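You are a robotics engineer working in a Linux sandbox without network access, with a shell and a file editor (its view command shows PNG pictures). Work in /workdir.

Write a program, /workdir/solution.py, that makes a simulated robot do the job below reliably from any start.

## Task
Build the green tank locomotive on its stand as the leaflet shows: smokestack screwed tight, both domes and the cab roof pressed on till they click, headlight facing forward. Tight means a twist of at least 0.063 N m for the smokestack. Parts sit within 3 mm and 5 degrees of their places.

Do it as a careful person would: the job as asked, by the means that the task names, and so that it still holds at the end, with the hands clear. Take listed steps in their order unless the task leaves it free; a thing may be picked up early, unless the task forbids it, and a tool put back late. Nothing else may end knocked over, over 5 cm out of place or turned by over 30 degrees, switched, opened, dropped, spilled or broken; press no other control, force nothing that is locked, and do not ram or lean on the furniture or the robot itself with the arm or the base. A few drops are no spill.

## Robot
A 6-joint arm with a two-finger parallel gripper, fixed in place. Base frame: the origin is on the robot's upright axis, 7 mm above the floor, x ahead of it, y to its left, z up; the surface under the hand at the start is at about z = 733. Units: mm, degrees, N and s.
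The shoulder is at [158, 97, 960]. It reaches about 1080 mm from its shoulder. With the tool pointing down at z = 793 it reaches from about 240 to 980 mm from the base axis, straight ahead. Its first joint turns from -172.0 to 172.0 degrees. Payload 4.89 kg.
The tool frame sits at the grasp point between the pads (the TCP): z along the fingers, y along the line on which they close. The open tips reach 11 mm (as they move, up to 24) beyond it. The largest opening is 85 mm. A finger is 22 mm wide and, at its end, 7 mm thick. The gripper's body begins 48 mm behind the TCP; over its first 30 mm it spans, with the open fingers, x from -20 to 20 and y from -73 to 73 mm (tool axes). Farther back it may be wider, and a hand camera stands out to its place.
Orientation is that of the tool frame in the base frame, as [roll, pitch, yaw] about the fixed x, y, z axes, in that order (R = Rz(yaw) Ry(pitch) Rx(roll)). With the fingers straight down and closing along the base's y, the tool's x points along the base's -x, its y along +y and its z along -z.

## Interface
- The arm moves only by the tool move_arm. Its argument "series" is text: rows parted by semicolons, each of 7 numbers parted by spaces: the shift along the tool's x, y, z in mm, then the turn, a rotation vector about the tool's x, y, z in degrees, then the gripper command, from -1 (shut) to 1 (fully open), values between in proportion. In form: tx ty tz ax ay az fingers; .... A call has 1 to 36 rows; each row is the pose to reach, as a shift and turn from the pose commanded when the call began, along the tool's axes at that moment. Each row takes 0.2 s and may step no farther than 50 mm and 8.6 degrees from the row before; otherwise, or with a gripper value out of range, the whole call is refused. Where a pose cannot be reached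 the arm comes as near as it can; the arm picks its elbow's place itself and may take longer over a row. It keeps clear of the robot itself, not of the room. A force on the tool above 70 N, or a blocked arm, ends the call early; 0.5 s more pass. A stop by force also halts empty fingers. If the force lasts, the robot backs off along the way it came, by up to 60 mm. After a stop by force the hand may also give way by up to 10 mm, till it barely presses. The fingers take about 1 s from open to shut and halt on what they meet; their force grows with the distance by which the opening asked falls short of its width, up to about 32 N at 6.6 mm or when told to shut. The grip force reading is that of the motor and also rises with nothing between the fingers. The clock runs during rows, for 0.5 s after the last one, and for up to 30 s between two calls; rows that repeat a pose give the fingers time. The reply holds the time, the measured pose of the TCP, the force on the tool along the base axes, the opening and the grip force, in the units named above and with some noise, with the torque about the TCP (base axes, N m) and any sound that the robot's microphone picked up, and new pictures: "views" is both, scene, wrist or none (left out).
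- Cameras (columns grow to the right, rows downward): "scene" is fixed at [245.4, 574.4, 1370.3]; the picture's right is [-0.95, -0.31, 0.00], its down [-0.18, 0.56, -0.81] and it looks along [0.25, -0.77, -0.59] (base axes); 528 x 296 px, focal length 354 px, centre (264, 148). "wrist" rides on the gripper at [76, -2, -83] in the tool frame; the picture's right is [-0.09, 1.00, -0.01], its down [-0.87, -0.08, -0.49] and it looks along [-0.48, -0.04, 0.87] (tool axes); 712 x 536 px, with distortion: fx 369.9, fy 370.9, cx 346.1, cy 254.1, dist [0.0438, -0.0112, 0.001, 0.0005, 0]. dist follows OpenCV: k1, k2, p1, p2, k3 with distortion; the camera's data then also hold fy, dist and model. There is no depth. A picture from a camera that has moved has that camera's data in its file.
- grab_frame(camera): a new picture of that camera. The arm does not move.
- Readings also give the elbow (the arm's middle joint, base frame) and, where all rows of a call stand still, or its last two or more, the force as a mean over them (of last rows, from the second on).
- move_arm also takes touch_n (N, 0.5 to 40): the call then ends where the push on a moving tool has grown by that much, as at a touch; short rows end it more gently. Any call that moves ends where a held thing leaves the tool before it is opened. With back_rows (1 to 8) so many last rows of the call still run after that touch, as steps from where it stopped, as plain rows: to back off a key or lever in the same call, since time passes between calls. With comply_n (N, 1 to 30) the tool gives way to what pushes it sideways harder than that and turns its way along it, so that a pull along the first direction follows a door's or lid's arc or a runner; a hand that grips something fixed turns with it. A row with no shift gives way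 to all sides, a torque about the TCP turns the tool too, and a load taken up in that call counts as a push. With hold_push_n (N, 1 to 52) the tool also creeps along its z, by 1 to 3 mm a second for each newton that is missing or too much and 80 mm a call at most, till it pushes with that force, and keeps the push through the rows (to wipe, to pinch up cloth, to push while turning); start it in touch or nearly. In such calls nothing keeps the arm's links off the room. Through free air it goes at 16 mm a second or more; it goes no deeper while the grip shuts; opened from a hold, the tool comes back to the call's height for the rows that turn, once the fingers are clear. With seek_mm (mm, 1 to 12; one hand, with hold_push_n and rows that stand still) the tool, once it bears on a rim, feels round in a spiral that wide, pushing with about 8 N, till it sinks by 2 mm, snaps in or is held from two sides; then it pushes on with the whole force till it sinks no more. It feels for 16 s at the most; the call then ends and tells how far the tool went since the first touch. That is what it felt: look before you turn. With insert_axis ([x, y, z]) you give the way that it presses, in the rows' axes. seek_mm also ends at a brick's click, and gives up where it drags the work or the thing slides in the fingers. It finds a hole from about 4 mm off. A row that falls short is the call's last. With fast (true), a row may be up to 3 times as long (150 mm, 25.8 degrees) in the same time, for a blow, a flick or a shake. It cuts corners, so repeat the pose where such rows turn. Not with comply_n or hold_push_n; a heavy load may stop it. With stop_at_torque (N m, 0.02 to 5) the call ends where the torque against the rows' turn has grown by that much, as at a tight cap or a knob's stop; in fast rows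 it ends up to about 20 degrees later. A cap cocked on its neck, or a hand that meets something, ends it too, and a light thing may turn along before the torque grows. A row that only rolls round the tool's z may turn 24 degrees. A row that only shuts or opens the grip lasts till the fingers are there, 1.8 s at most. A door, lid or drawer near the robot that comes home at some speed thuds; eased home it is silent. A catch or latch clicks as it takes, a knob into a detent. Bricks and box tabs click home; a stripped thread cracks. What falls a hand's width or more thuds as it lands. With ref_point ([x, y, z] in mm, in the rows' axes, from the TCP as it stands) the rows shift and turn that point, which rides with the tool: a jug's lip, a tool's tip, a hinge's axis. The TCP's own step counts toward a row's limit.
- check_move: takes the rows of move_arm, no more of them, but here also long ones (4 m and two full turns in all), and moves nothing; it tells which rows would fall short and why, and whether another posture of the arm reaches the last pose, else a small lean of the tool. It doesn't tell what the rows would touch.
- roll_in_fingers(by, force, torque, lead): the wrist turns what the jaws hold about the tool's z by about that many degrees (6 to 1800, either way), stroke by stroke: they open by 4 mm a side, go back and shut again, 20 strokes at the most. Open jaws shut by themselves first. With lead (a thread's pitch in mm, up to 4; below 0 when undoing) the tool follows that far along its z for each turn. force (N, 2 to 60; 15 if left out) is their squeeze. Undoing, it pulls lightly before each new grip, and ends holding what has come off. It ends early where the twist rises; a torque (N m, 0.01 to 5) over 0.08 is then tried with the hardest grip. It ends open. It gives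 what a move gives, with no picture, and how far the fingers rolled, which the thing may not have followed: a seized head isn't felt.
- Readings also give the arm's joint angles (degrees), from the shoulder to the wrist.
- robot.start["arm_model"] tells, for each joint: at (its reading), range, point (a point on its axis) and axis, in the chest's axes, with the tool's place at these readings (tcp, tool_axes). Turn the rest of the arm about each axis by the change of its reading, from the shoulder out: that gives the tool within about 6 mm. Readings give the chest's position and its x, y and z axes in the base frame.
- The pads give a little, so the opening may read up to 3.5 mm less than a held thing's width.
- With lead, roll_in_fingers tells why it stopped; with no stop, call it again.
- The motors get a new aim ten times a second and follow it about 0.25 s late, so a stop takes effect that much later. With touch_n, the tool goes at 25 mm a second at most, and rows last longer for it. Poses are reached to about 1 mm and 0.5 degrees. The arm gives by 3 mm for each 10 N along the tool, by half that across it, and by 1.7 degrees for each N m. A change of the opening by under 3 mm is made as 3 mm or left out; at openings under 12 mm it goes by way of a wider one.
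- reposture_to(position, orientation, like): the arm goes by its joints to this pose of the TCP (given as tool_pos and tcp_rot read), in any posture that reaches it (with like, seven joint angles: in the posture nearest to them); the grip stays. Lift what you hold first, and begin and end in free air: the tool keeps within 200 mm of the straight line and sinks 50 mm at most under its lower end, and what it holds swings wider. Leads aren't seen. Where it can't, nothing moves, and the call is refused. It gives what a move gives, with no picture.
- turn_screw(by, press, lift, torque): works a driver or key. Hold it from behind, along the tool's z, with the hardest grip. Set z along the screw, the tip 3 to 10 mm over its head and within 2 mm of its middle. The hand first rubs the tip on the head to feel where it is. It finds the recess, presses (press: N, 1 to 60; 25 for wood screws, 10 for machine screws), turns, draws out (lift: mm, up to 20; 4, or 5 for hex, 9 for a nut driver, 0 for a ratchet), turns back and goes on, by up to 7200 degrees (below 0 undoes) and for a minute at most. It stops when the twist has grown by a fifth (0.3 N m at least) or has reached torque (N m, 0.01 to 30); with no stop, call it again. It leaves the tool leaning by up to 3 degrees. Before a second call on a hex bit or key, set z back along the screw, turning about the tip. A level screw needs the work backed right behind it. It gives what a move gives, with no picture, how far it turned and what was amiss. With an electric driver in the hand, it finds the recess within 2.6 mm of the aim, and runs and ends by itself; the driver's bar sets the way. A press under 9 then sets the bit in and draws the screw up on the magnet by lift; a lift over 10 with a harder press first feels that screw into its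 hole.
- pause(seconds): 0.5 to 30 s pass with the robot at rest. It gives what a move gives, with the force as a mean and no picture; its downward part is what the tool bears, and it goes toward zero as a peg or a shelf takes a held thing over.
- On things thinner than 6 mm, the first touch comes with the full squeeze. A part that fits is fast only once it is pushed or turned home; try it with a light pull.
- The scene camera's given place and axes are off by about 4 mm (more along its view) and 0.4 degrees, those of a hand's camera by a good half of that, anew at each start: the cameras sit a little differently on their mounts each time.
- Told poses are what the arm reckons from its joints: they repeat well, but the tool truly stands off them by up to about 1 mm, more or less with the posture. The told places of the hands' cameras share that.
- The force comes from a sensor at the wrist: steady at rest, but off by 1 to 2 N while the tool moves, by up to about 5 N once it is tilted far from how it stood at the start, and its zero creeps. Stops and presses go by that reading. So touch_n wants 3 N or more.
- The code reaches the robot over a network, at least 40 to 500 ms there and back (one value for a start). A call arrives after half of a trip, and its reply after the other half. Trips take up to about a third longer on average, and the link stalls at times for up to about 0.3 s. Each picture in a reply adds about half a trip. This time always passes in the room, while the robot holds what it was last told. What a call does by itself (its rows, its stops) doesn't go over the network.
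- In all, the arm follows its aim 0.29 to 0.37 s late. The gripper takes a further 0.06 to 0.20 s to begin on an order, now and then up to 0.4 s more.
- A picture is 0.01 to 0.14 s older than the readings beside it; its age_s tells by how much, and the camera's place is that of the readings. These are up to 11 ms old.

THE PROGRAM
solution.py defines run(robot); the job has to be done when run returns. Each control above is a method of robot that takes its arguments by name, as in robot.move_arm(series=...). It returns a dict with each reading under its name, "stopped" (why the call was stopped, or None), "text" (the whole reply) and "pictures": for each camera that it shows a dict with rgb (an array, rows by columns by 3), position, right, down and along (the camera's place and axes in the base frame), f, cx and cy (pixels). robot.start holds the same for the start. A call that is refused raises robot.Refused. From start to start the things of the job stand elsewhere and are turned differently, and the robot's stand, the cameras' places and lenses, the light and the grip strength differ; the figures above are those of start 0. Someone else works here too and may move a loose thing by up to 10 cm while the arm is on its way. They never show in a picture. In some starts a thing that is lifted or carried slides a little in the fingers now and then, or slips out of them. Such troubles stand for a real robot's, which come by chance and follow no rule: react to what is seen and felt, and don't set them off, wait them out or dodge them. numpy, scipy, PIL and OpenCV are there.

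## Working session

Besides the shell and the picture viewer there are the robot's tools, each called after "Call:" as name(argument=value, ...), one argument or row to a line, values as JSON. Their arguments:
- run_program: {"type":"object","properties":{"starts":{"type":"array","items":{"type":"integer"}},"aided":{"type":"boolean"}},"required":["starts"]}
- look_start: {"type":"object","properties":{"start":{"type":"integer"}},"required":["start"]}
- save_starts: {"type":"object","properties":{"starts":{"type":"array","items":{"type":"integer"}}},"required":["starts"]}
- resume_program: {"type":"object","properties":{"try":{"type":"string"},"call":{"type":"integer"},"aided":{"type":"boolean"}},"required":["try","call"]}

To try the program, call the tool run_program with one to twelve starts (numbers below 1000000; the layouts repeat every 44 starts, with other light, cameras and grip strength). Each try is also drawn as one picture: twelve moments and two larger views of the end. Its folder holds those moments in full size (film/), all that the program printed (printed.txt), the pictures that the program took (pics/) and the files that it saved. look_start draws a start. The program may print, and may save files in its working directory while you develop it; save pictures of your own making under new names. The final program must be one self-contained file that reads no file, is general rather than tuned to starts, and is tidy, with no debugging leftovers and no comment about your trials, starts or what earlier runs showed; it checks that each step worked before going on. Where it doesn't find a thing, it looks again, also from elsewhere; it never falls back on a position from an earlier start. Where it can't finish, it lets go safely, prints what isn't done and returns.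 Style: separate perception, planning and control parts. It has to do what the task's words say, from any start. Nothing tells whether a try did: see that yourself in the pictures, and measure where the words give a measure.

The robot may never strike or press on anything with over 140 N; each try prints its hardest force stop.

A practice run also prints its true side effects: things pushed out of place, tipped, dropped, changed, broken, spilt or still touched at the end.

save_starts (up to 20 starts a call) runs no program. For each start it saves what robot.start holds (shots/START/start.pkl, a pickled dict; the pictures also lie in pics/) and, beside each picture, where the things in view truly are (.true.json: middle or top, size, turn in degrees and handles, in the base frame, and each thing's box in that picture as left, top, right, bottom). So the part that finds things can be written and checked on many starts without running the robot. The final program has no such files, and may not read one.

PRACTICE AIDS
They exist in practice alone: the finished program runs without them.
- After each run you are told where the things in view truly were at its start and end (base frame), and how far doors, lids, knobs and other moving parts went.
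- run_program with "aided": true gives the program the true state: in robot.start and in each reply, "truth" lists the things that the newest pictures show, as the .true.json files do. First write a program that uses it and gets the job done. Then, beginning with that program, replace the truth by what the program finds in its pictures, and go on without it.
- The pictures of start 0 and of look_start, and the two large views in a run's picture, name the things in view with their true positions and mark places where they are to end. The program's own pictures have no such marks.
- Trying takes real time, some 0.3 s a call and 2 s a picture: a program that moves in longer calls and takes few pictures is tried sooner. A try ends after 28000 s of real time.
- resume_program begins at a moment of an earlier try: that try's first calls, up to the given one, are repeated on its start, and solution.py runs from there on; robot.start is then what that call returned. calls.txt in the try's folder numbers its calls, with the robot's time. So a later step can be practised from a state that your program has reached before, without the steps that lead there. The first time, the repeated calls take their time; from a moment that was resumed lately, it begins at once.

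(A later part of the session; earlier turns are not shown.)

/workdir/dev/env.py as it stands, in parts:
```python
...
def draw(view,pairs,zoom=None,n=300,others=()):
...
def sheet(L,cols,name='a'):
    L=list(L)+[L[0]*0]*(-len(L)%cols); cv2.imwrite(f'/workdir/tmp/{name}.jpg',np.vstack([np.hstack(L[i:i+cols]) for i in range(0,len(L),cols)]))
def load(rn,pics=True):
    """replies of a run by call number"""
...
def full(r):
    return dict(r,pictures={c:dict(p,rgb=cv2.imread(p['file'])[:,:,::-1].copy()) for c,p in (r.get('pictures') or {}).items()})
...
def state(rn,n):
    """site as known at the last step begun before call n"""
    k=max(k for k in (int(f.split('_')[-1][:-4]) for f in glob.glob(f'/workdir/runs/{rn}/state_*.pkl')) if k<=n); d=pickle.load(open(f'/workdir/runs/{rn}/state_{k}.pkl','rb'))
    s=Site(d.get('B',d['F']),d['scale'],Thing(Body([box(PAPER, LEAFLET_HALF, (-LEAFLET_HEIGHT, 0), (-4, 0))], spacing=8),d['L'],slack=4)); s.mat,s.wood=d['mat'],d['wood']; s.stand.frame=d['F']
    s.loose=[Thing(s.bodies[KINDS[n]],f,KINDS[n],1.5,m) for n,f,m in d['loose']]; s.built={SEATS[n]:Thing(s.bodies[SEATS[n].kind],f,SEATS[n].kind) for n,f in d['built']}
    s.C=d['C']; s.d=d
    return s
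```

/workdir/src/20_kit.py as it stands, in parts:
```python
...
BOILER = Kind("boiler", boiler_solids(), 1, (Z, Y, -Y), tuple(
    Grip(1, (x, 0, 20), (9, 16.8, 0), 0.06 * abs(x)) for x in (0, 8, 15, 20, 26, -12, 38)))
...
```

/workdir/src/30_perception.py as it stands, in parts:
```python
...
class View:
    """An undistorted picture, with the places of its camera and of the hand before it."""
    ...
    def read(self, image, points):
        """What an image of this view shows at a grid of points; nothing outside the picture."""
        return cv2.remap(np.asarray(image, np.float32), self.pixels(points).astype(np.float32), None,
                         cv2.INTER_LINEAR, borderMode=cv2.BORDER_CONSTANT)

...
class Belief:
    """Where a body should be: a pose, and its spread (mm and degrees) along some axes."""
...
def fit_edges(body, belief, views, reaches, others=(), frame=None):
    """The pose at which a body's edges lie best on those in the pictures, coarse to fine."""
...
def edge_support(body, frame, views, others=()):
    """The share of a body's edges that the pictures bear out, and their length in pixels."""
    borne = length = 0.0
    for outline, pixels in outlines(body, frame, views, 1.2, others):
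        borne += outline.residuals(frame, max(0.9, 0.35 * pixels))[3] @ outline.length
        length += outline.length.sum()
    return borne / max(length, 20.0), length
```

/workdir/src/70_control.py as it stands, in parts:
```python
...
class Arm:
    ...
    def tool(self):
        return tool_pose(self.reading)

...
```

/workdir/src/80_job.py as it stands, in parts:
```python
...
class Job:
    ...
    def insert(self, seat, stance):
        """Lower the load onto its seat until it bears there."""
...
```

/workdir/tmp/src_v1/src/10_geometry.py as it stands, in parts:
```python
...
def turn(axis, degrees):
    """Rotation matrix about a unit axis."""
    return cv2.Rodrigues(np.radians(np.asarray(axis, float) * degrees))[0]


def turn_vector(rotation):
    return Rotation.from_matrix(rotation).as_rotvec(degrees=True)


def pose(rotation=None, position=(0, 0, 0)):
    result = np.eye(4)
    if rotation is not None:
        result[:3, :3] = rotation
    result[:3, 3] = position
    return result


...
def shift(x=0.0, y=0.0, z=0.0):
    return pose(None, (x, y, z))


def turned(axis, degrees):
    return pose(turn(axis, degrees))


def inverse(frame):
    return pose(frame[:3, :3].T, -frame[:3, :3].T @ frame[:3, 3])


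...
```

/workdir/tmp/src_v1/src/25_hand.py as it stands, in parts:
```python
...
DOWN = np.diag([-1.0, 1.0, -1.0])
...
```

```bash
cd /workdir && cat src/20_kit.py src/30_perception.py
```

```text
# ======================================================================================
# The kit: shapes, grips and the leaflet's steps (nominal sizes; x forward, z up)
# ======================================================================================

GREEN, BLACK, BRASS, RED, STEEL, GREY, COPPER, SPOKES, COAL, BROWN, MAT, PLY, WOOD, PAPER = range(14)

AXLES, MOTOR_X, NOTCH_X, REAR_PEG_X, FRONT_PEG_X = (-32, 4, 40), -14, 71, -57, 52
TANK_X, TANK_Y, BUNKER_X = -2, 23.5, -87
STEAM_X, SAND_X, STACK_X, LAMP_X, BOILER_TOP = -34, 2, 38, 56, 37.7
BOARD_HALF, BOARD_Y, BOARD_THICKNESS, BOARD_RIM = (400, 155), 50, 9.2, 4
CHOCK_XS, CHOCK_YS = (154, 174, 216, 236, 278, 298), (-82, -38)
LEAFLET_HALF, LEAFLET_HEIGHT, LEAFLET_SLOPE = 210, 297, 62.5


def stand_solids():
    """The stand with the frame on it; its origin lies on the kit's board."""
    half, floor, top, end, slot, pocket = 13.85, 29, 48, 91.3, 2.85, 8.2

    def block(start, stop, leads=(2, 2)):
        return box(BLACK, (start, stop), half, (floor, top), (*leads, 2, 3))

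    rear, middle, front = AXLES
    return [
        box(BROWN, 118, 38, (1.5, 10)), box(BLACK, end, half, (22, floor)),
        block(-end, rear - slot, (0, 2)), block(rear + slot, MOTOR_X - pocket),
        block(MOTOR_X + pocket, middle - slot), block(middle + slot, front - slot),
        block(front + slot, NOTCH_X - 10, (2, 0)), block(NOTCH_X + 10, end, (2, 0)),
        box(BLACK, span(MOTOR_X, pocket), pocket, (floor, 36.4)),
        box(BLACK, span(NOTCH_X, 10), half, (floor, 36)),
        box(BRASS, span(REAR_PEG_X, 8), 5, (top, 59), (1.2, 1.2, 1.2, 2)),
        box(BRASS, span(FRONT_PEG_X, 3.5), 5, (top, 59), (1.2, 1.2, 1.2, 2)),
        *mirrored(1, box(STEEL, 116, span(17.1, 0.9), (14, 16.7)),
                  box(BLACK, span(MOTOR_X, pocket + 1), (pocket, half), (floor, top), (0, 0, 2, 3)))]


def board_solids():
    """The kit's board with its chocks; its origin lies under the stand."""
    return [box(MAT, BOARD_HALF[0], span(BOARD_Y, BOARD_HALF[1]), (-BOARD_THICKNESS, 0)),
            *(box(PLY, span(x, 4), CHOCK_YS, (0, 5)) for x in CHOCK_XS)]


def wheelset_solids():
    """Its origin lies in the middle of the axle."""
    return [rod(STEEL, 1, (0, 0), (-14.5, 14.5), 2.4, 16), *mirrored(
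        1, rod(STEEL, 1, (0, 0), (14.5, 15.2), 15.2, 32), rod(STEEL, 1, (0, 0), (15.2, 19), 13.9, 32),
        rod(BLACK, 1, (0, 0), (14.4, 14.5), 11.7), rod(SPOKES, 1, (0, 0), (19, 19.1), 11.7))]


def motor_solids():
    return [box(BLACK, 8, 8, (1.2, 12)), box(BLACK, 6.8, 6.8, (0, 1.2)),
            rod(STEEL, 2, (0, 0), (12, 30), 7.75), rod(BRASS, 2, (0, 0), (30, 35), 6.3)]


def cylinder_solids():
    return [box(BLACK, 9.6, 15, (10, 20)), *mirrored(
        1, box(BLACK, 9.2, (15, 26.2), (9.3, 18.2)), rod(GREEN, 0, (22.2, 6.6), (-9.8, 9.8), 5.8),
        rod(BRASS, 0, (22.2, 6.6), (-10.1, 10.1), 5, 16))]


def running_board_solids():
    half, end, beam, plate, rib, lead = 29, 98, 94.2, (12, 16), (16, 22), (1, 1, 1, 1.6)
    holes = [(span(REAR_PEG_X, 8.3), 5.3), (span(MOTOR_X, 8.7), 8.7), (span(FRONT_PEG_X, 3.8), 5.3)]
    stops = [-end, *(x for xs, _ in holes for x in xs), end]
    return [
        *(box(BLACK, stops[k:k + 2], half, plate) for k in range(0, 8, 2)),
        *mirrored(1, *(box(BLACK, xs, (y, half), plate) for xs, y in holes),
                  box(RED, beam, (half - 1.5, half), (8.4, 12)),
                  box(BRASS, span(TANK_X, 12), span(TANK_Y, 2.2), rib, lead)),
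        *mirrored(0, box(RED, (beam, end), half, (0, 12)), box(BLACK, (end, 105.7), 2.8, (4, 8.4))),
        box(BRASS, span(BUNKER_X, 2.8), 10, rib, lead)]


def tank_solids():
    line = 0.45
    return [box(GREEN, 28, 5.5, (0, 26.8)), rod(BRASS, 2, (0, 0), (26.8, 29.3), 3.4, 16),
            *(box(BRASS, 24.8, 5.52, span(z, line)) for z in (3.25, 23.8)),
            *mirrored(0, box(BRASS, span(24.8, line), 5.52, (3.25, 23.8)))]


def boiler_solids():
    axis, radius, back, smokebox, front, top = (0, 20), 16.6, -63, 32, 60, BOILER_TOP
    peg = [(top, 3), (43.3, 3), (44.5, 2)]
    return [
        rod(GREEN, 0, axis, (back, smokebox), radius, 32), box(GREEN, (back, -29), radius, (0, 20)),
        rod(BLACK, 0, axis, (smokebox, front), 17, 32),
        *(rod(BRASS, 0, axis, span(x, 0.6), 16.8, 32) for x in (-28, -12, 16, 31.2)),
        box(BLACK, (19, 33), 10, (0, 8)), box(BLACK, (36, 54), 11, (0, 8)),
        rod(BRASS, 2, (STEAM_X, 0), (31, top), 10), lathe(BRASS, 2, (STEAM_X, 0), peg, 16),
        rod(GREEN, 2, (SAND_X, 0), (32, top), 8.5), lathe(BRASS, 2, (SAND_X, 0), peg, 16),
        rod(BLACK, 2, (STACK_X, 0), (33, top), 8),
        lathe(STEEL, 2, (STACK_X, 0), [(top, 2), (44.8, 2), (46, 1)], 12),
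        box(BLACK, span(LAMP_X, 6), 6, (34, top)),
        box(BRASS, span(LAMP_X, 2.4), 2.4, (top, 43.9), (0.7, 0.7, 0.7, 1.2))]


def cab_solids():
    x, y, wall, walls, porthole = 19, 28, 2.5, (4, 46), (19, 38)
    return [
        *mirrored(0, box(BLACK, (8.3, x), y, (0, 4)), box(GREEN, (x - wall, x), y, walls), *mirrored(
            1, rod(BRASS, 0, porthole, (x, x + 0.1), 4.8, 16),
            rod(BLACK, 0, porthole, (x, x + 0.2), 3.8, 16))),
        *mirrored(1, box(BLACK, 8.3, (5.3, y), (0, 4)), box(GREEN, x - wall, (y - wall, y), walls),
                  box(BRASS, 12, (y, y + 0.1), (27, 42)), box(BLACK, 10.8, (y, y + 0.2), (28.2, 40.8)))]


def bunker_solids():
    return [box(GREEN, 9.5, 26, (0, 23.8)), box(COAL, 6, 23, (23.8, 24.4))]


def stack_solids():
    return [lathe(BLACK, 2, (0, 0), [(0, 7.6), (2.5, 7)]), rod(BLACK, 2, (0, 0), (2.5, 20.3), 7),
            rod(COPPER, 2, (0, 0), (20.3, 23.3), 8.3), rod(BLACK, 2, (0, 0), (23.3, 23.4), 5.3)]


def dome_solids(material, radius, shoulder, height):
    cap = [(shoulder + (height - shoulder) * math.sin(a), radius * math.cos(a))
           for a in np.radians([0, 18, 36, 54, 70, 84])]
    return [lathe(material, 2, (0, 0), [(0, radius + 0.5), *cap])]


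def headlight_solids():
    return [box(RED, 6, 6, (0, 13.7)), rod(BRASS, 2, (0, 0), (13.7, 16.6), 2.1, 12),
            rod(BRASS, 0, (0, 7.9), (6, 7.8), 4.8), rod(STEEL, 0, (0, 7.9), (7.8, 8.1), 4.1, 16)]


def roof_solids():
    x, y, under, eave, crown = 21, 29.5, 5, 9.8, 15
    arch = [(v * y, eave + (crown - eave) * (1 - v * v)) for v in np.linspace(-1, 1, 13)]
    section = [(-y, under), (y, under), *arch]
    return [Solid(GREY, np.array([(end, *yz) for end in (-x, x) for yz in section]), smooth=True),
            box(GREY, 16.4, 25.4, (0, under)), box(GREY, 6, 6, (crown - 0.2, crown + 0.9))]


@dataclass(frozen=True)
class Grip:
    """Where the pads may take a part: the axis they close along, and the box that lies between them."""
    axis: int
    centre: tuple
    half: tuple
    cost: float = 0.0


@dataclass(frozen=True, eq=False)
class Kind:
    """A kind of part. rests lists which of its directions may point up, the usual one first."""
    name: str
    solids: list
    turns: int              # how many headings look and fit alike
    rests: tuple
    grips: tuple
    spin: int = None        # the axis about which it is round


def alike(kind):
    """The turns of a part that leave it looking and fitting the same."""
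    spins = np.arange(0, 360, 15) if kind.spin == 1 else [0]
    return np.array([turned(Z, 360 * k / kind.turns) @ turned(Y, spin)
                     for k in range(kind.turns) for spin in spins])


WHEELSET = Kind("wheelset", wheelset_solids(), 2, (Z, Y), spin=1, grips=(
    Grip(1, (0, 0, 1), (7, 19, 7)), *(Grip(0, (0, y, 0), (14.6, 2, 0), 10) for y in (16.7, -16.7))))
MOTOR = Kind("motor", motor_solids(), 4, (Z, X, -Z), (
    Grip(1, (0, 0, 23.5), (0, 7.8, 6.5)), Grip(1, (0, 0, 8), (6, 8, 4), 4), Grip(2, (0, 0, 17.5), (4, 4, 17.5), 4)))
CYLINDERS = Kind("cylinder block", cylinder_solids(), 2, (Z, X, -Z), (
    Grip(1, (0, 0, 6.6), (8, 28.5, 0)), Grip(1, (0, 0, 14.5), (8, 26.4, 3.5), 5),
    *(Grip(0, (0, y, 15), (9.6, 8, 4), 4 + abs(y) / 6) for y in (0, 15, -15))))
RUNNING_BOARD = Kind("running board", running_board_solids(), 1, (Z, -Z, Y, -Y), tuple(
    Grip(1, (x, 0, 12), (9, 29, 4), 0.06 * abs(x)) for x in (0, 15, -15, 30, -30, 45, -45)))
TANK = Kind("side tank", tank_solids(), 2, (Z, Y, -Z, X), (
    *(Grip(1, (x, 0, 20), (9, 5.5, 6), 0.1 * abs(x)) for x in (0, 8, -8, 16, -16)),
    Grip(0, (0, 0, 18), (28, 5, 7), 1), *(Grip(2, (x, 0, 13.4), (9, 4, 13.4), 5) for x in (17, -17))))
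BOILER = Kind("boiler", boiler_solids(), 1, (Z, Y, -Y), tuple(
    Grip(1, (x, 0, 20), (9, 16.8, 0), 0.06 * abs(x)) for x in (0, 8, 15, 20, 26, -12, 38)))
CAB = Kind("cab", cab_solids(), 2, (Z, X, Y, -Z), (
    Grip(1, (0, 0, 35.5), (9, 28, 8.5)), Grip(0, (0, 0, 35.5), (19, 9, 8.5), 3),
    Grip(1, (0, 0, 13), (9, 28, 9), 6), Grip(0, (0, 0, 13), (19, 9, 9), 6)))
BUNKER = Kind("coal bunker", bunker_solids(), 2, (Z, X, -Z, Y), (
    Grip(1, (0, 0, 17.5), (7, 26, 5.5)), Grip(1, (0, 0, 7), (7, 26, 5.5), 4), Grip(2, (0, 0, 13), (7, 9, 13), 6),
    *(Grip(0, (0, y, 16.5), (9.5, 9, 6.5), 3 + abs(y) / 12) for y in (0, 12, -12))))
STACK = Kind("smokestack", stack_solids(), 24, (X, Z, -Z), spin=2, grips=(
    Grip(1, (0, 0, 16.5), (0, 8, 5.5)), Grip(1, (0, 0, 7), (0, 7.3, 5.5), 3), Grip(2, (0, 0, 11.6), (4, 4, 11.6), 4)))
SAND_DOME = Kind("sand dome", dome_solids(GREEN, 7.8, 9, 15.2), 24, (Z, X, -Z), spin=2, grips=(
    Grip(1, (0, 0, 6.5), (0, 8, 2.5)),))
STEAM_DOME = Kind("steam dome", dome_solids(BRASS, 9.4, 12.4, 19.3), 24, (Z, X, -Z), spin=2, grips=(
    Grip(1, (0, 0, 8.2), (0, 9.5, 3.8)),))
HEADLIGHT = Kind("headlight", headlight_solids(), 1, (Z, Y, -Y, X, -X, -Z), (
    Grip(1, (0, 0, 9), (5, 6, 4)), Grip(0, (1, 0, 8), (7, 3, 3), 6)))
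ROOF = Kind("cab roof", roof_solids(), 2, (Z, -Z), (Grip(0, (0, 0, 9), (21, 9, 4)), Grip(1, (0, 0, 7), (9, 29.5, 2), 2)))

LARGEST_FIRST = (RUNNING_BOARD, BOILER, CAB, BUNKER, TANK, CYLINDERS, WHEELSET, ROOF, MOTOR, STACK,
                 STEAM_DOME, SAND_DOME, HEADLIGHT)


@dataclass(frozen=True, eq=False)
class Seat:
    """Where a part belongs on its host (the stand, if none), how deep it slips on, what holds it."""
    step: int
    name: str
    kind: Kind
    host: Kind
    place: tuple
    depth: float
    fastening: str = None

    @property
    def proud(self):
        """How far the part stands above its place until it is fastened."""
        return {None: 0.0, "click": 1.3, "thread": 2.3}[self.fastening]


LEAFLET = (
    *(Seat(2, f"{which} wheelset", WHEELSET, None, (x, 0, 31.3), 19)
      for which, x in zip(("rear", "middle", "front"), AXLES)),
    Seat(3, "cylinder block", CYLINDERS, None, (NOTCH_X, 0, 26), 22),
    Seat(3, "motor", MOTOR, None, (MOTOR_X, 0, 36), 12),
    Seat(4, "running board", RUNNING_BOARD, None, (0, 0, 36), 23),
    Seat(5, "left side tank", TANK, RUNNING_BOARD, (TANK_X, TANK_Y, 16), 6),
    Seat(5, "right side tank", TANK, RUNNING_BOARD, (TANK_X, -TANK_Y, 16), 6),
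    Seat(6, "boiler", BOILER, None, (26, 0, 52), 29),
    Seat(7, "cab", CAB, None, (REAR_PEG_X, 0, 52), 37),
    Seat(7, "coal bunker", BUNKER, RUNNING_BOARD, (BUNKER_X, 0, 16), 46),
    Seat(8, "smokestack", STACK, BOILER, (STACK_X, 0, BOILER_TOP), 9, "thread"),
    Seat(9, "sand dome", SAND_DOME, BOILER, (SAND_X, 0, BOILER_TOP), 7, "click"),
    Seat(9, "steam dome", STEAM_DOME, BOILER, (STEAM_X, 0, BOILER_TOP), 7, "click"),
    Seat(10, "cab roof", ROOF, CAB, (0, 0, 41), 5, "click"),
    Seat(10, "headlight", HEADLIGHT, BOILER, (LAMP_X, 0, BOILER_TOP), 7))
# ======================================================================================
# Perception: pictures, and matching a body's edges in them
# ======================================================================================

def tool_pose(reading):
    rotation = Rotation.from_euler("xyz", reading["tcp_rot"], degrees=True)
    return pose(rotation.as_matrix(), reading["tool_pos"])


def camera_pose(picture):
    axes = np.array([picture["right"], picture["down"], picture["along"]], float).T
    return pose(Rotation.from_matrix(axes).as_matrix(), picture["position"])


def sample(image, pixels, interpolation=cv2.INTER_LINEAR):
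    """An image's values at a grid of (column, row) places."""
    return cv2.remap(image, np.asarray(pixels, np.float32), None, interpolation,
                     borderMode=cv2.BORDER_REPLICATE)


class View:
    """An undistorted picture, with the places of its camera and of the hand before it."""

    def __init__(self, reading, camera="wrist", correction=np.eye(4)):
        picture = reading["pictures"][camera]
        self.lens = np.array([[picture["f"], 0, picture["cx"]],
                              [0, picture.get("fy", picture["f"]), picture["cy"]], [0, 0, 1]], float)
        self.focal = float(picture["f"])
        rgb = np.asarray(picture["rgb"], np.float32)
        self.size = np.array(rgb.shape[1::-1])
        source = cv2.initUndistortRectifyMap(
            self.lens, np.array(picture.get("dist", np.zeros(5)), float), None, self.lens,
            tuple(self.size), cv2.CV_32FC2)[0]
        self.rgb = np.clip(sample(rgb, source, cv2.INTER_CUBIC), 0, 255)
        self.told = camera_pose(picture)
        self.camera = self.told @ correction
        self.tool, self.opening = tool_pose(reading), reading["width"]
        self.hand = [(hand_body(self.opening), self.tool)] if camera == "wrist" else []
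        self.filled = self.inside(source, 1)
        self.free = self.filled & ~self.cover(self.hand, 3)

    def project(self, points):
        """Pixels of points that are given in the camera's frame."""
        scaled = points[..., :2] / np.maximum(points[..., 2:], 1.0)
        return scaled * self.lens[[0, 1], [0, 1]] + self.lens[:2, 2]

    def pixels(self, points):
        return self.project(carry(inverse(self.camera), points))

    def inside(self, pixels, margin=3):
        return ((pixels > margin) & (pixels < self.size - 1 - margin)).all(axis=-1)

    def read(self, image, points):
        """What an image of this view shows at a grid of points; nothing outside the picture."""
        return cv2.remap(np.asarray(image, np.float32), self.pixels(points).astype(np.float32), None,
                         cv2.INTER_LINEAR, borderMode=cv2.BORDER_CONSTANT)

    def shows(self, point):
        return bool(self.read(self.free, point[None, None]) > 0.99)

    def cover(self, placed, grow=0, material=None):
        """The pixels that some (body, frame) pairs hide, or just their pieces of one material."""
        mask = np.zeros(self.rgb.shape[:2], np.uint8)
        for body, frame in placed:
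            to_camera = inverse(self.camera) @ frame
            for solid in (s for s in body.solids if material in (None, s.material)):
                corners = carry(to_camera, solid.corners)
                if corners[:, 2].max() > 1:
                    hull = cv2.convexHull(np.round(self.project(corners) * 4).astype(np.int32))
                    cv2.fillConvexPoly(mask, hull, 1, cv2.LINE_8, 2)
        return cv2.dilate(mask, np.ones((2 * grow + 1,) * 2, np.uint8)) > 0

    @cached_property
    def smooth(self):
        return cv2.GaussianBlur(self.rgb, (0, 0), 0.8)

    @cached_property
    def brightness(self):
        return self.smooth.mean(axis=2)

    @cached_property
    def warmth(self):
        """High on wood, near zero on the mat and on paper; beside it, where that can be told."""
        warmth = np.log(self.smooth[..., 0] + 5) - np.log(self.smooth[..., 2] + 5)
        return np.dstack([warmth, self.free & (self.brightness > 40)])


class Outline:
    """The edges that a body shows in a view, each with the picture's edges found across it."""

    STEP = 0.5

    def __init__(self, view, body, frame, reach, others=()):
        self.view = view
        self.choose_edges(body, frame, others)
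        if len(self.points):
            self.search(reach)

    def choose_edges(self, body, frame, others):
        view = self.view
        ends, share, length, normals, sharp = body.edges
        to_camera = inverse(view.camera) @ frame
        eye = inverse(to_camera)[:3, 3]
        a, b = body.corners[ends[:, 0]], body.corners[ends[:, 1]]
        points = a + share[:, None] * (b - a)
        facing = (np.einsum("nkj,nj->nk", normals, eye - points) > 0).sum(axis=1)
        pixels = view.project(carry(to_camera, points))
        index = np.flatnonzero(((facing == 1) | sharp & (facing == 2)) & view.inside(pixels))
        index = index[view.filled[tuple(pixels[index, ::-1].T.astype(int))]]
        rays = points[index] - eye
        distance = np.linalg.norm(rays, axis=1)
        across = np.cross(rays / distance[:, None], unit(b[index] - a[index]))
        seen_length = length[index] * np.linalg.norm(across, axis=1) * view.focal / distance
        across = unit(across) * (0.6 * distance / view.focal)[:, None]
        sides = unit(np.vstack([rays - across, rays + across]))
        depth, material, normal = (v.reshape(2, len(rays), *v.shape[1:]) for v in body.cast(eye, sides))
        depth = np.minimum(depth, 1e4)
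        real = (material[0] != material[1]) | ((normal[0] * normal[1]).sum(axis=1) < 0.85)
        beside = sides.reshape(normal.shape) * depth[..., None] - rays
        adjoins = abs((beside * normal).sum(axis=2)) < np.where(sharp[index], 0.35, 0.75)
        adjoins &= abs(depth - distance) < 6
        real &= adjoins.any(axis=0) & (adjoins | (depth > distance - 0.5)).all(axis=0)
        real &= (material != COAL).all(axis=0)
        for other, place in (*view.hand, *others):
            into = inverse(place) @ frame
            blocked = other.cast(carry(into, eye), sides @ into[:3, :3].T)[0].reshape(2, -1)
            real &= blocked.min(axis=0) > distance - 1.5
        self.index = index[real]
        self.points, self.pixels = points[self.index], pixels[self.index]
        self.materials, self.length = material[:, real], seen_length[real]
        along = unit(view.project(carry(to_camera, self.points + 0.1 * unit(b - a)[self.index])) - self.pixels)
        self.normals = np.column_stack([-along[:, 1], along[:, 0]])

    def search(self, reach):
        """Find the strongest colour steps within reach (pixels) of each edge point."""
        offsets = np.arange(-reach - 1.5, reach + 1.6, self.STEP)
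        line = self.pixels[:, None] + offsets[:, None] * self.normals[:, None]
        along = (self.normals[:, ::-1] * (1, -1))[:, None]
        profile = sum(sample(self.view.rgb, line + k * along, cv2.INTER_CUBIC) for k in (-1.2, 0, 1.2)) / 3
        slope = np.linalg.norm(profile[:, 3:] - profile[:, :-3], axis=2)
        before, peak, after = slope[:, :-2], slope[:, 1:-1], slope[:, 2:]
        exact = offsets[2:-3] + self.STEP * (0.5 + 0.5 * (after - before) / np.maximum(2 * peak - before - after, 1e-3))
        strength = peak ** 2 / (peak ** 2 + 12.0 ** 2) * (peak >= before) * (peak > after)
        strength *= np.sqrt(peak / (cv2.dilate(peak, np.ones((1, 15))) + 1e-3))
        best = np.argsort(-strength, axis=1)[:, :2 + round(reach / 3)]
        self.offsets = np.clip(np.take_along_axis(exact, best, 1), -50, 50)
        self.strength = np.take_along_axis(strength, best, 1)

    def residuals(self, frame, tolerance):
        """Points in the base frame, pixel errors, their gradients by the points, and support."""
        view = self.view
        points = carry(frame, self.points)
        local = carry(inverse(view.camera), points)
        moved = ((view.project(local) - self.pixels) * self.normals).sum(axis=1)
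        errors = moved[:, None] - self.offsets
        support = self.strength * np.exp(-0.5 * (errors / tolerance) ** 2)
        pick = np.arange(len(points)), support.argmax(axis=1)
        sideways = self.normals * view.focal / local[:, 2:]
        gradient = np.column_stack([sideways, -(sideways * local[:, :2]).sum(axis=1) / local[:, 2]])
        return points, errors[pick], gradient @ view.camera[:3, :3].T, support[pick]


@dataclass
class Belief:
    """Where a body should be: a pose, and its spread (mm and degrees) along some axes."""
    frame: np.ndarray
    spread: tuple = (6, 6, 6, 12, 12, 12)
    axes: np.ndarray = field(default_factory=lambda: AXES)

    def stiffness(self):
        weights = np.kron(np.eye(2), self.axes) / np.append(self.spread[:3], np.radians(self.spread[3:]))
        return weights @ weights.T


def outlines(body, frame, views, reach, others=()):
    """A body's outline in each view that shows it, searched within reach (mm), and that in pixels."""
    for view in views:
        distance = np.linalg.norm(carry(frame, body.centre) - view.camera[:3, 3])
        pixels = float(np.clip(reach * view.focal / distance, 2, 24))
        outline = Outline(view, body, frame, pixels, others)
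        if len(outline.points) > 3:
            yield outline, pixels


def edge_weights(outline, support, tolerance):
    return support * outline.length / (5 * tolerance ** 2)


def fit_edges(body, belief, views, reaches, others=(), frame=None):
    """The pose at which a body's edges lie best on those in the pictures, coarse to fine."""
    frame = belief.frame if frame is None else frame
    stiffness = belief.stiffness()
    for reach in reaches:
        found = list(outlines(body, frame, views, reach, others))
        for narrowing in (0.5, 0.4, 0.33):
            pivot = carry(frame, body.centre)
            normal, pull = stiffness.copy(), stiffness @ step_between(belief.frame, frame, body.centre)
            for outline, pixels in found:
                points, errors, gradient, support = outline.residuals(frame, narrowing * pixels)
                jacobian = np.hstack([gradient, np.cross(points - pivot, gradient)])
                weighted = jacobian.T * edge_weights(outline, support, narrowing * pixels)
                normal += weighted @ jacobian
                pull += weighted @ errors
            frame = nudged(frame, -np.linalg.solve(normal, pull), pivot)
    return frame


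def edge_score(body, frame, views, reach, others=()):
    """A function that tells, for poses within reach of a frame, the share of a body's edges that lie on edges."""
    tables = []
    for outline, pixels in outlines(body, frame, views, reach, others):
        steps = np.arange(-40, 41) * pixels / 36
        nearness = np.exp(-0.5 * ((steps[:, None, None] - outline.offsets) / max(1.0, pixels / 16)) ** 2)
        tables.append((outline, 36 / pixels, (nearness * outline.strength).max(axis=2)))

    def score(frames):
        borne, length = np.zeros(len(frames)), 1.0
        for outline, fineness, support in tables:
            view = outline.view
            moved = view.project(carry(inverse(view.camera) @ frames, outline.points)) - outline.pixels
            rows = np.clip(np.round((moved * outline.normals).sum(axis=2) * fineness), -40, 40).astype(int) + 40
            borne += np.take_along_axis(support, rows, 0) @ outline.length
            length += outline.length.sum()
        return borne / length

    return score


def best_pose(body, belief, score, rounds, count):
    """The pose near a belief that scores best, and its score."""
    centre, spread = carry(belief.frame, body.centre), np.array(belief.spread)

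    def moved(trials):
        return poses(centre + trials[:, :3], trials[:, 3:]) @ shift(*-centre) @ belief.frame

    best, value = climb(lambda t: score(moved(t)) - 0.004 * ((t / spread) ** 2).sum(axis=1), spread, rounds, count)
    return moved(best[None])[0], value


def sideways_shift(body, frame, view, reach):
    """The shift across the line of sight, within reach, that puts most of a body's edges on edges."""
    across = swing(Z, carry(frame, body.centre) - view.camera[:3, 3])
    shifts = grid(*[np.linspace(-reach, reach, 25)] * 2, 0).reshape(-1, 3) @ across.T
    return shifts[edge_score(body, frame, [view], reach)(poses(shifts, 0 * shifts) @ frame).argmax()]


def edge_support(body, frame, views, others=()):
    """The share of a body's edges that the pictures bear out, and their length in pixels."""
    borne = length = 0.0
    for outline, pixels in outlines(body, frame, views, 1.2, others):
        borne += outline.residuals(frame, max(0.9, 0.35 * pixels))[3] @ outline.length
        length += outline.length.sum()
    return borne / max(length, 20.0), length
```

```bash
cd /workdir && ls runs/028_start17 && grep -n "boiler 0" runs/028_start17/log.txt && awk '/boiler 0/{f=1} f{print; c++} c>24{exit}' runs/028_start17/log.txt | cut -c1-260
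```

```text
calls.txt
film
film.png
log.txt
pics
printed.txt
rec.pkl
sheet0.jpg
sheet1.jpg
solution.py
state_108.pkl
state_128.pkl
state_148.pkl
state_168.pkl
state_188.pkl
state_28.pkl
state_48.pkl
state_68.pkl
state_88.pkl
92:boiler 0 call 188 517.3
boiler 0 call 188 517.3
  former 0.62 0.62 [0.01 0.03]
 located 0.62 [-277.94  -95.39   22.74] [-0.  0.  1.]
 plan 31.94 0.18 0.14 47.94 47.94 [ 0.   -0.   -1.   19.01  0.   39.09]
  grip 31.94 32.8 50.7 [-0.3 -0.3  0.8] [0.22 0.54 0.04]
  hand [ 0.33  0.17 -0.03  0.18 -0.03  0.12] [ 0.36  0.19 -0.06  0.19 -0.02  0.11] [0.54 0.54 0.54] 
  hand [ 0.06 -0.11  0.05  0.14 -0.   -0.2 ] [ 0.17 -0.12  0.16  0.37  0.33 -0.29] [0.28 0.28 0.29] 
  host [ 0.55  0.04  0.01  0.01 -0.02 -0.13] [  0.88 455.09]
SETBACK it has shifted in the fingers
boiler 1 call 200 551.7
  hand [ 0.05  0.15  0.16  0.07 -0.03  0.35] [-1.42  0.28  5.5   0.08  6.27  0.24] [0.26 0.27 0.34] 
  set down 26.15
SETBACK something lies where it was to be put down
boiler 2 call 206 564.1
  hand [ 0.02  0.04  0.11  0.09 -0.24  0.07] [-1.44  0.11  5.88  0.26  7.48 -0.12] [0.3  0.3  0.37] 
  set down 27.27
SETBACK something lies where it was to be put down
boiler 3 call 212 576.8
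  hand [-0.14  0.09 -0.01 -0.   -0.05  0.24] [-0.3   0.1   0.15  0.06 -0.08  0.31] [0.28 0.28 0.28] 
  set down 27.63
SETBACK something lies where it was to be put down
boiler 4 call 218 591.3
  hand [-0.05 -0.09  0.06 -0.29  0.28 -0.42] [-0.27 -0.37  0.33 -0.74  2.94 -0.18] [0.32 0.35 0.51] 
  set down 47.76
SETBACK something lies where it was to be put down
```

```bash
cd /workdir && cat dev/pics.py; cat tmp/q.py; python - <<'E'
exec(open('dev/env.py').read())
R=load('028_start17')
for n in range(188,212):
    r=R[n]
    if 'tool_pos' in r: print(n,r['call'],r['tool_pos'],r['tcp_rot'],r['width'],r['finger_force'],r['ft_force'],r['ft_torque'],r.get('stopped'),list((r.get('pictures') or {})))
E
grep -h -A3 "^boiler 0" runs/02[58]*/log.txt | grep -E "plan"; grep -h -A4 "^boiler 0" runs/02[58]*/log.txt | grep -E "grip"
```

```text
"""python pics.py run first last [x y z half] : crops round a point of the stand frame"""
from env import *
rn,a,b=sys.argv[1],int(sys.argv[2]),int(sys.argv[3]); P=list(map(float,sys.argv[4:])) or [0,0,60,110]
R=load(rn); s=state(rn,a); L=[]
for n in range(a,b+1):
    if n in R and R[n].get('pictures'):
        v=View(full(R[n]),correction=s.C); p=carry(s.stand.frame,np.array(P[:3])*s.scale); c=v.pixels(p)
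        if not v.inside(c): continue
        N=260; z=N/2/(P[3]*v.focal/np.linalg.norm(p-v.camera[:3,3])); im=(255*(v.rgb[:,:,::-1]/255)**0.7).astype(np.uint8)
        im=cv2.warpAffine(im,np.array([[z,0,N/2-c[0]*z],[0,z,N/2-c[1]*z]]),(N,N),flags=cv2.INTER_CUBIC); cv2.putText(im,str(n),(2,14),0,0.5,(255,0,255),1); L.append(im)
sheet(L[:24],6); print(len(L))
import sys; sys.path.insert(0,'dev')
from env import *
rn='028_start17'; R=load(rn); s=state(rn,190)
for n in range(195,224):
    r=R[n]
    if 'tool_pos' in r: print(n,r['time_s'],s.on_board(np.array(r['tool_pos']))[0].round(),r['ft_force'],r['ft_torque'],r['width'],r['finger_force'],r.get('heard'),str(r['stopped'])[:50])
body=s.bodies[BOILER]; H=inverse(pose(DOWN,(19.01,0,39.09))); out=[]
for n in (197,200,210):
  v=View(full(R[n]),correction=s.C); best=[]
  for a in range(-45,46,3):
    P=shift(19,0,19); F=v.tool@H@P@turned(Y,a)@inverse(P); F=fit_edges(body,Belief(F,(1,.5,1,1,2,1),v.tool[:3,:3]),[v],(2,1.2,.8)); best.append((edge_support(body,F,[v])[0],a,F))
  b=max(best,key=lambda b:b[0]); print(n,b[:2],step_between(v.tool@H,b[2],np.array((19,0,19)))); out.append(draw(v,[(body,b[2])],(body,b[2])))
sheet(out,3)
188 move_arm [657.8, -361.8, 907.8] [-180.0, 16.2, 89.1] 85.3 0.1 [0.0, -0.4, -0.6] [0.05, -0.02, -0.06] None ['wrist']
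190 move_arm [585.6, -633.7, 882.1] [-179.9, 9.0, -147.9] 85.3 0.1 [-0.2, 0.7, 0.9] [-0.1, 0.0, -0.02] None ['wrist']
192 move_arm [583.6, -639.5, 882.8] [-179.9, 8.9, 82.3] 85.3 0.0 [0.0, -0.8, -0.4] [0.11, 0.0, -0.05] None ['wrist']
194 move_arm [594.2, -619.6, 835.9] [-179.9, 0.2, 56.8] 48.1 0.0 [-0.3, -0.3, 1.2] [0.05, -0.03, -0.01] None ['wrist']
195 move_arm [594.1, -619.7, 836.2] [179.7, -0.1, 56.8] 48.1 0.0 [-0.5, -0.6, 1.5] [0.1, -0.07, -0.03] None []
196 move_arm [593.9, -618.9, 794.5] [179.7, -0.1, 56.8] 48.1 0.1 [-0.1, -1.1, 0.3] [0.18, -0.02, -0.01] None []
197 move_arm [593.6, -618.7, 794.7] [179.7, -0.1, 56.8] 32.8 50.7 [-0.3, -0.3, 0.8] [0.06, -0.01, -0.02] None ['wrist']
198 move_arm [594.1, -619.2, 844.2] [179.8, -0.3, 56.8] 32.8 51.0 [0.6, 0.2, -4.5] [0.04, 0.05, -0.04] None []
200 move_arm [682.5, -329.6, 880.9] [179.5, -0.1, 55.8] 32.8 50.5 [0.1, 0.0, 0.3] [-0.08, 0.09, -0.03] None ['wrist']
201 move_arm [682.5, -329.8, 880.7] [179.6, -0.1, 55.7] 32.8 49.9 [0.2, 0.3, 0.2] [-0.09, 0.09, -0.03] None ['wrist']
202 move_arm [682.6, -329.8, 922.6] [179.6, -0.4, 55.7] 32.8 50.9 [-0.3, 0.0, -4.3] [0.07, -0.08, -0.05] None []
204 move_arm [614.0, -226.4, 845.3] [179.9, -0.1, 59.7] 32.8 50.7 [0.1, -0.5, -2.8] [0.15, -0.03, -0.02] None ['wrist']
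205 move_arm [614.0, -226.3, 845.7] [179.6, 0.0, 60.2] 32.8 50.6 [0.1, -0.9, -2.8] [0.21, -0.02, -0.03] None []
206 move_arm [613.6, -225.9, 821.4] [179.6, 0.0, 60.2] 32.8 50.3 [-0.2, 0.1, -3.2] [0.02, 0.01, -0.05] stopped in row 8: the force on the tool changed by as much as was asked; the commanded pose now lies on the row's line, as far along as the tool got []
207 move_arm [613.6, -225.9, 821.4] [179.6, 0.1, 60.2] 32.8 50.3 [0.1, -0.2, -3.4] [0.04, 0.03, -0.03] None ['wrist']
208 move_arm [614.3, -226.1, 863.0] [179.6, 0.0, 60.2] 32.8 50.3 [0.0, -0.5, -4.3] [0.14, -0.04, -0.04] None []
210 move_arm [500.3, -409.0, 844.9] [179.8, 0.0, 30.5] 32.8 50.5 [0.2, 0.8, -3.2] [-0.06, -0.02, -0.03] None ['wrist']
211 move_arm [499.1, -408.9, 845.7] [179.7, -0.6, 30.5] 32.8 51.0 [0.1, 0.3, -3.4] [0.01, -0.04, -0.03] None []
 plan 33.21 1.34 3.29 49.21 49.21 [ 0.26 -0.   -0.97 10.25 -0.   36.82]
 plan 32.03 0.6 1.17 48.03 48.03 [-0.   -0.   -1.   14.3   0.   39.13]
 plan 33.58 0.94 1.16 49.58 49.58 [-0.    0.   -1.   14.99 -0.   39.91]
 plan 31.65 0.15 0.2 47.65 47.65 [-0.   -0.   -1.   18.84  0.   38.94]
 plan 31.1 0.01 0.34 47.1 47.1 [-0.   -0.   -1.   18.51  0.   38.66]
 plan 31.54 0.36 0.62 47.54 47.54 [-0.    0.   -1.   18.77 -0.   38.89]
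 plan 31.58 0.14 1.03 47.58 47.58 [ 0.    0.   -1.   18.8   0.   38.91]
 plan 31.94 0.18 0.14 47.94 47.94 [ 0.   -0.   -1.   19.01  0.   39.09]
 plan 31.67 4.06 0.98 39.67 47.67 [ 0.    0.   -1.   18.85  0.   38.95]
 plan 31.18 0.39 0.06 47.18 47.18 [-0.    0.   -1.   18.56  0.   38.7 ]
 plan 32.85 0.29 0.32 48.85 48.85 [ 0.   -0.   -1.   14.66  0.   39.54]
 plan 32.81 0.05 0.47 48.81 48.81 [-0.    0.   -1.   14.65  0.   39.52]
 plan 31.87 0.62 0.92 47.87 47.87 [-0.   -0.   -1.   18.97  0.   39.05]
 plan 31.35 1.38 0.29 47.35 47.35 [-0.    0.   -1.   18.66 -0.   38.79]
 plan 32.11 0.97 1.24 48.11 48.11 [ 0.   -0.   -1.   14.33  0.   39.17]
  grip 33.21 32.5 42.3 [-0.8  0.4  9. ] [-0.16  0.77 -0.24]
  grip 32.03 31.3 91.9 [-0.6 -0.2 -0.7] [ 0.74 -0.09 -0.22]
  grip 33.58 32.8 64.6 [-0.1 -0.5  0.7] [-0.04  0.28 -0.01]
  grip 31.65 31.4 55.4 [0.1 0.3 0. ] [ 0.22 -0.27  0.88]
  grip 31.1 30.4 48.0 [-0.6 -0.3  1.3] [ 0.59 -0.37  0.03]
  grip 31.54 30.8 55.0 [ 0.6 -0.2  0.3] [-0.1  -0.52  0.76]
  grip 31.58 30.7 32.9 [ 0.6 -0.6  0.5] [0.11 0.07 0.44]
  grip 31.94 32.8 50.7 [-0.3 -0.3  0.8] [0.22 0.54 0.04]
  grip 31.67 30.7 55.0 [-1.4 -1.1  0.9] [ 0.25 -0.31  0.26]
  grip 31.18 30.5 49.2 [ 0.  -0.7  0. ] [ 0.14 -0.53 -0.22]
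  grip 32.85 31.8 37.9 [ 0.7  0.7 -0.8] [ 0.42 -0.54  0.69]
  grip 32.81 32.1 88.5 [-0.3  0.3  0. ] [-0.54  0.03 -0.49]
  grip 31.87 31.1 73.7 [0.2 1.6 3.2] [ 0.28 -0.17  0.52]
  grip 31.35 30.8 45.9 [0.3 0.2 0.3] [ 0.26 -0.34  0.22]
  grip 32.11 31.2 77.2 [-0.5 -0.3  0.2] [ 0.34 -0.22 -0.2 ]
```

```bash
cd /workdir && python - <<'E'
exec(open('dev/env.py').read())
R=load('028_start17')
L=[]
for n in (194,197,200,204):
    im=cv2.imread(R[n]['pictures']['wrist']['file']); L.append(im)
sheet(L,2)
E
```

```text
(no output)
```

View /workdir/tmp/a.jpg

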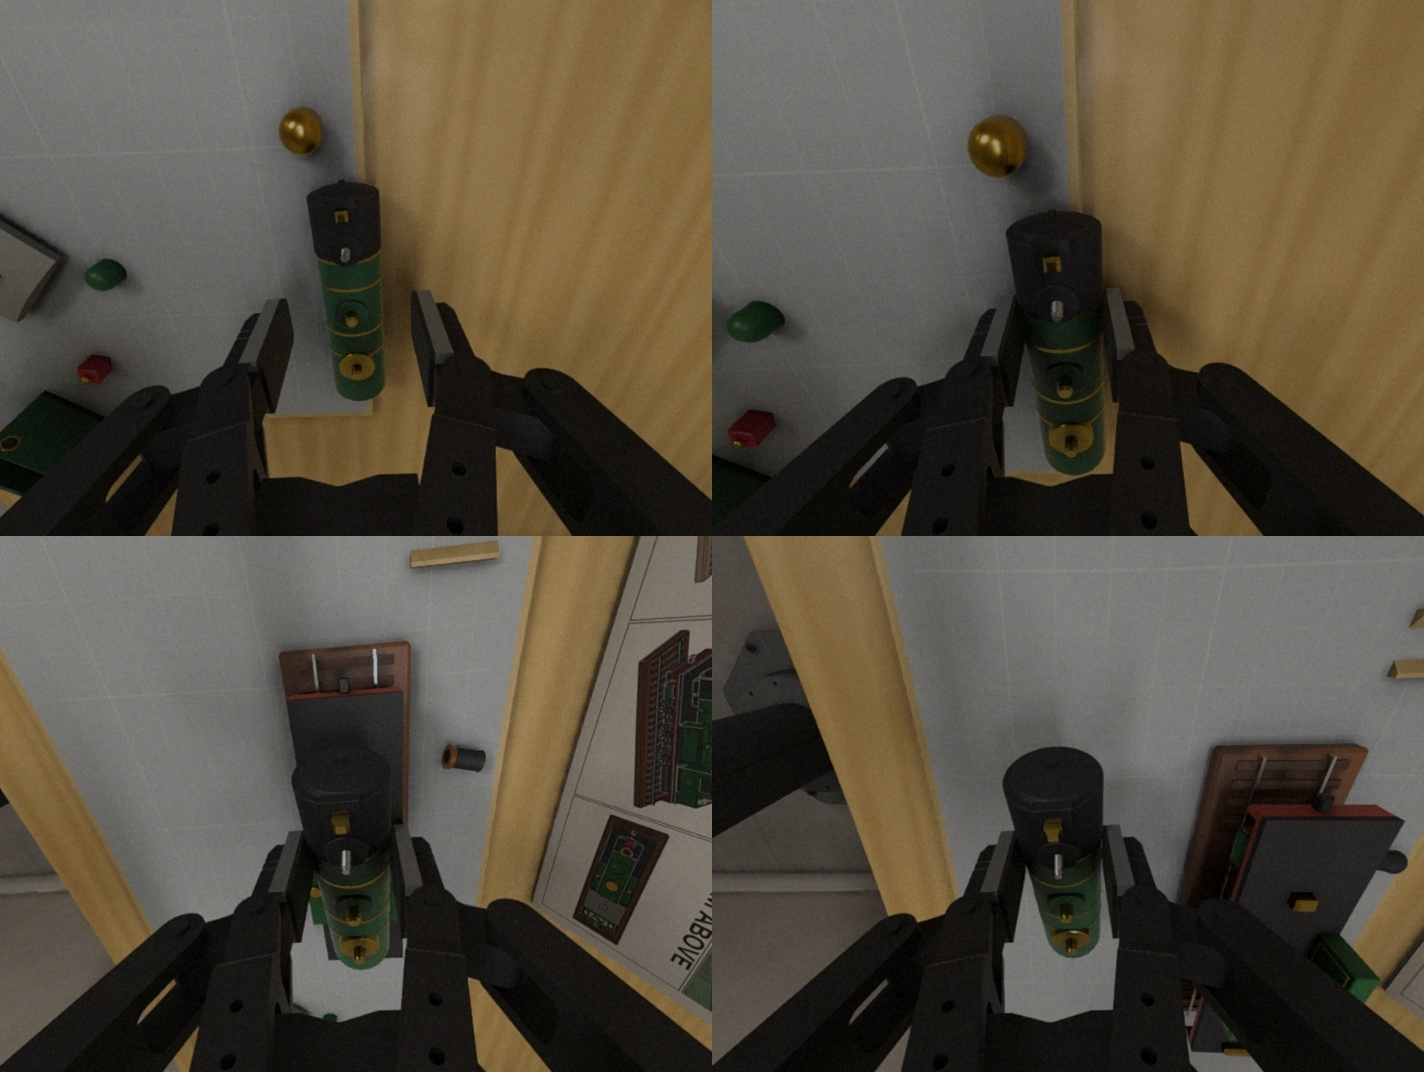

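```bash
cd /workdir && cat > tmp/q.py <<'E'
import sys; sys.path.insert(0,'dev')
from env import *
rn='028_start17'; R=load(rn); s=state(rn,190); print(s.scale)
body=s.bodies[BOILER]; H=inverse(pose(turn(Z,180)@DOWN,(19.01,0,39.09))); out=[]
for n in (197,200,204,210,216,222):
  v=View(full(R[n]),correction=s.C); best=[]; t=time.time()
  for px in (8,19,30):
   for a in range(-50,51,5):
    P=shift(px,0,19); F=v.tool@H@P@turned(Y,a)@inverse(P); F=fit_edges(body,Belief(F,(1.5,.5,1.5,1,3,1),v.tool[:3,:3]),[v],(2,1.2,.8)); best.append((edge_support(body,F,[v])[0],a,px,F))
  best.sort(key=lambda b:-b[0]); b=best[0]; D=inverse(v.tool@H)@b[3]
  A=np.eye(2)-D[[0,2]][:,[0,2]]
  print(n,[np.round(q[:3],2).tolist() for q in best[:4]],turn_vector(D[:3,:3]),np.linalg.lstsq(A,D[[0,2],3],rcond=None)[0],time.time()-t); out.append(draw(v,[(body,b[3])],(body,b[3])))
sheet(out,3)
E
python tmp/q.py
```

```text
0.9507121639192564
197 [[0.54, 0.0, 8.0], [0.54, 0.0, 19.0], [0.54, 0.0, 30.0], [0.43, 5.0, 30.0]] [ 0.23  0.04 -0.13] [ 49.42 346.82] 1.2481937408447266
200 [[0.55, -15.0, 30.0], [0.47, -15.0, 19.0], [0.39, -10.0, 30.0], [0.38, -10.0, 19.0]] [  0.33 -13.68  -0.23] [30.42 16.13] 1.1437945365905762
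204 [[0.6, -20.0, 30.0], [0.47, -15.0, 30.0], [0.42, -15.0, 19.0], [0.4, -25.0, 30.0]] [  0.71 -18.26  -0.18] [30.43 16.51] 1.1523752212524414
210 [[0.62, -20.0, 30.0], [0.44, -25.0, 30.0], [0.44, -15.0, 30.0], [0.4, -15.0, 19.0]] [  0.94 -18.73  -0.08] [30.01 16.87] 1.1710455417633057
216 [[0.62, -20.0, 30.0], [0.47, -25.0, 30.0], [0.44, -15.0, 30.0], [0.38, -15.0, 19.0]] [  0.56 -19.47  -0.2 ] [29.98 16.5 ] 1.1515657901763916
222 [[0.52, -5.0, 8.0], [0.52, -5.0, 19.0], [0.52, -5.0, 30.0], [0.52, 0.0, 8.0]] [-0.41 -2.68 -0.69] [17.33  8.61] 1.195450782775879
```

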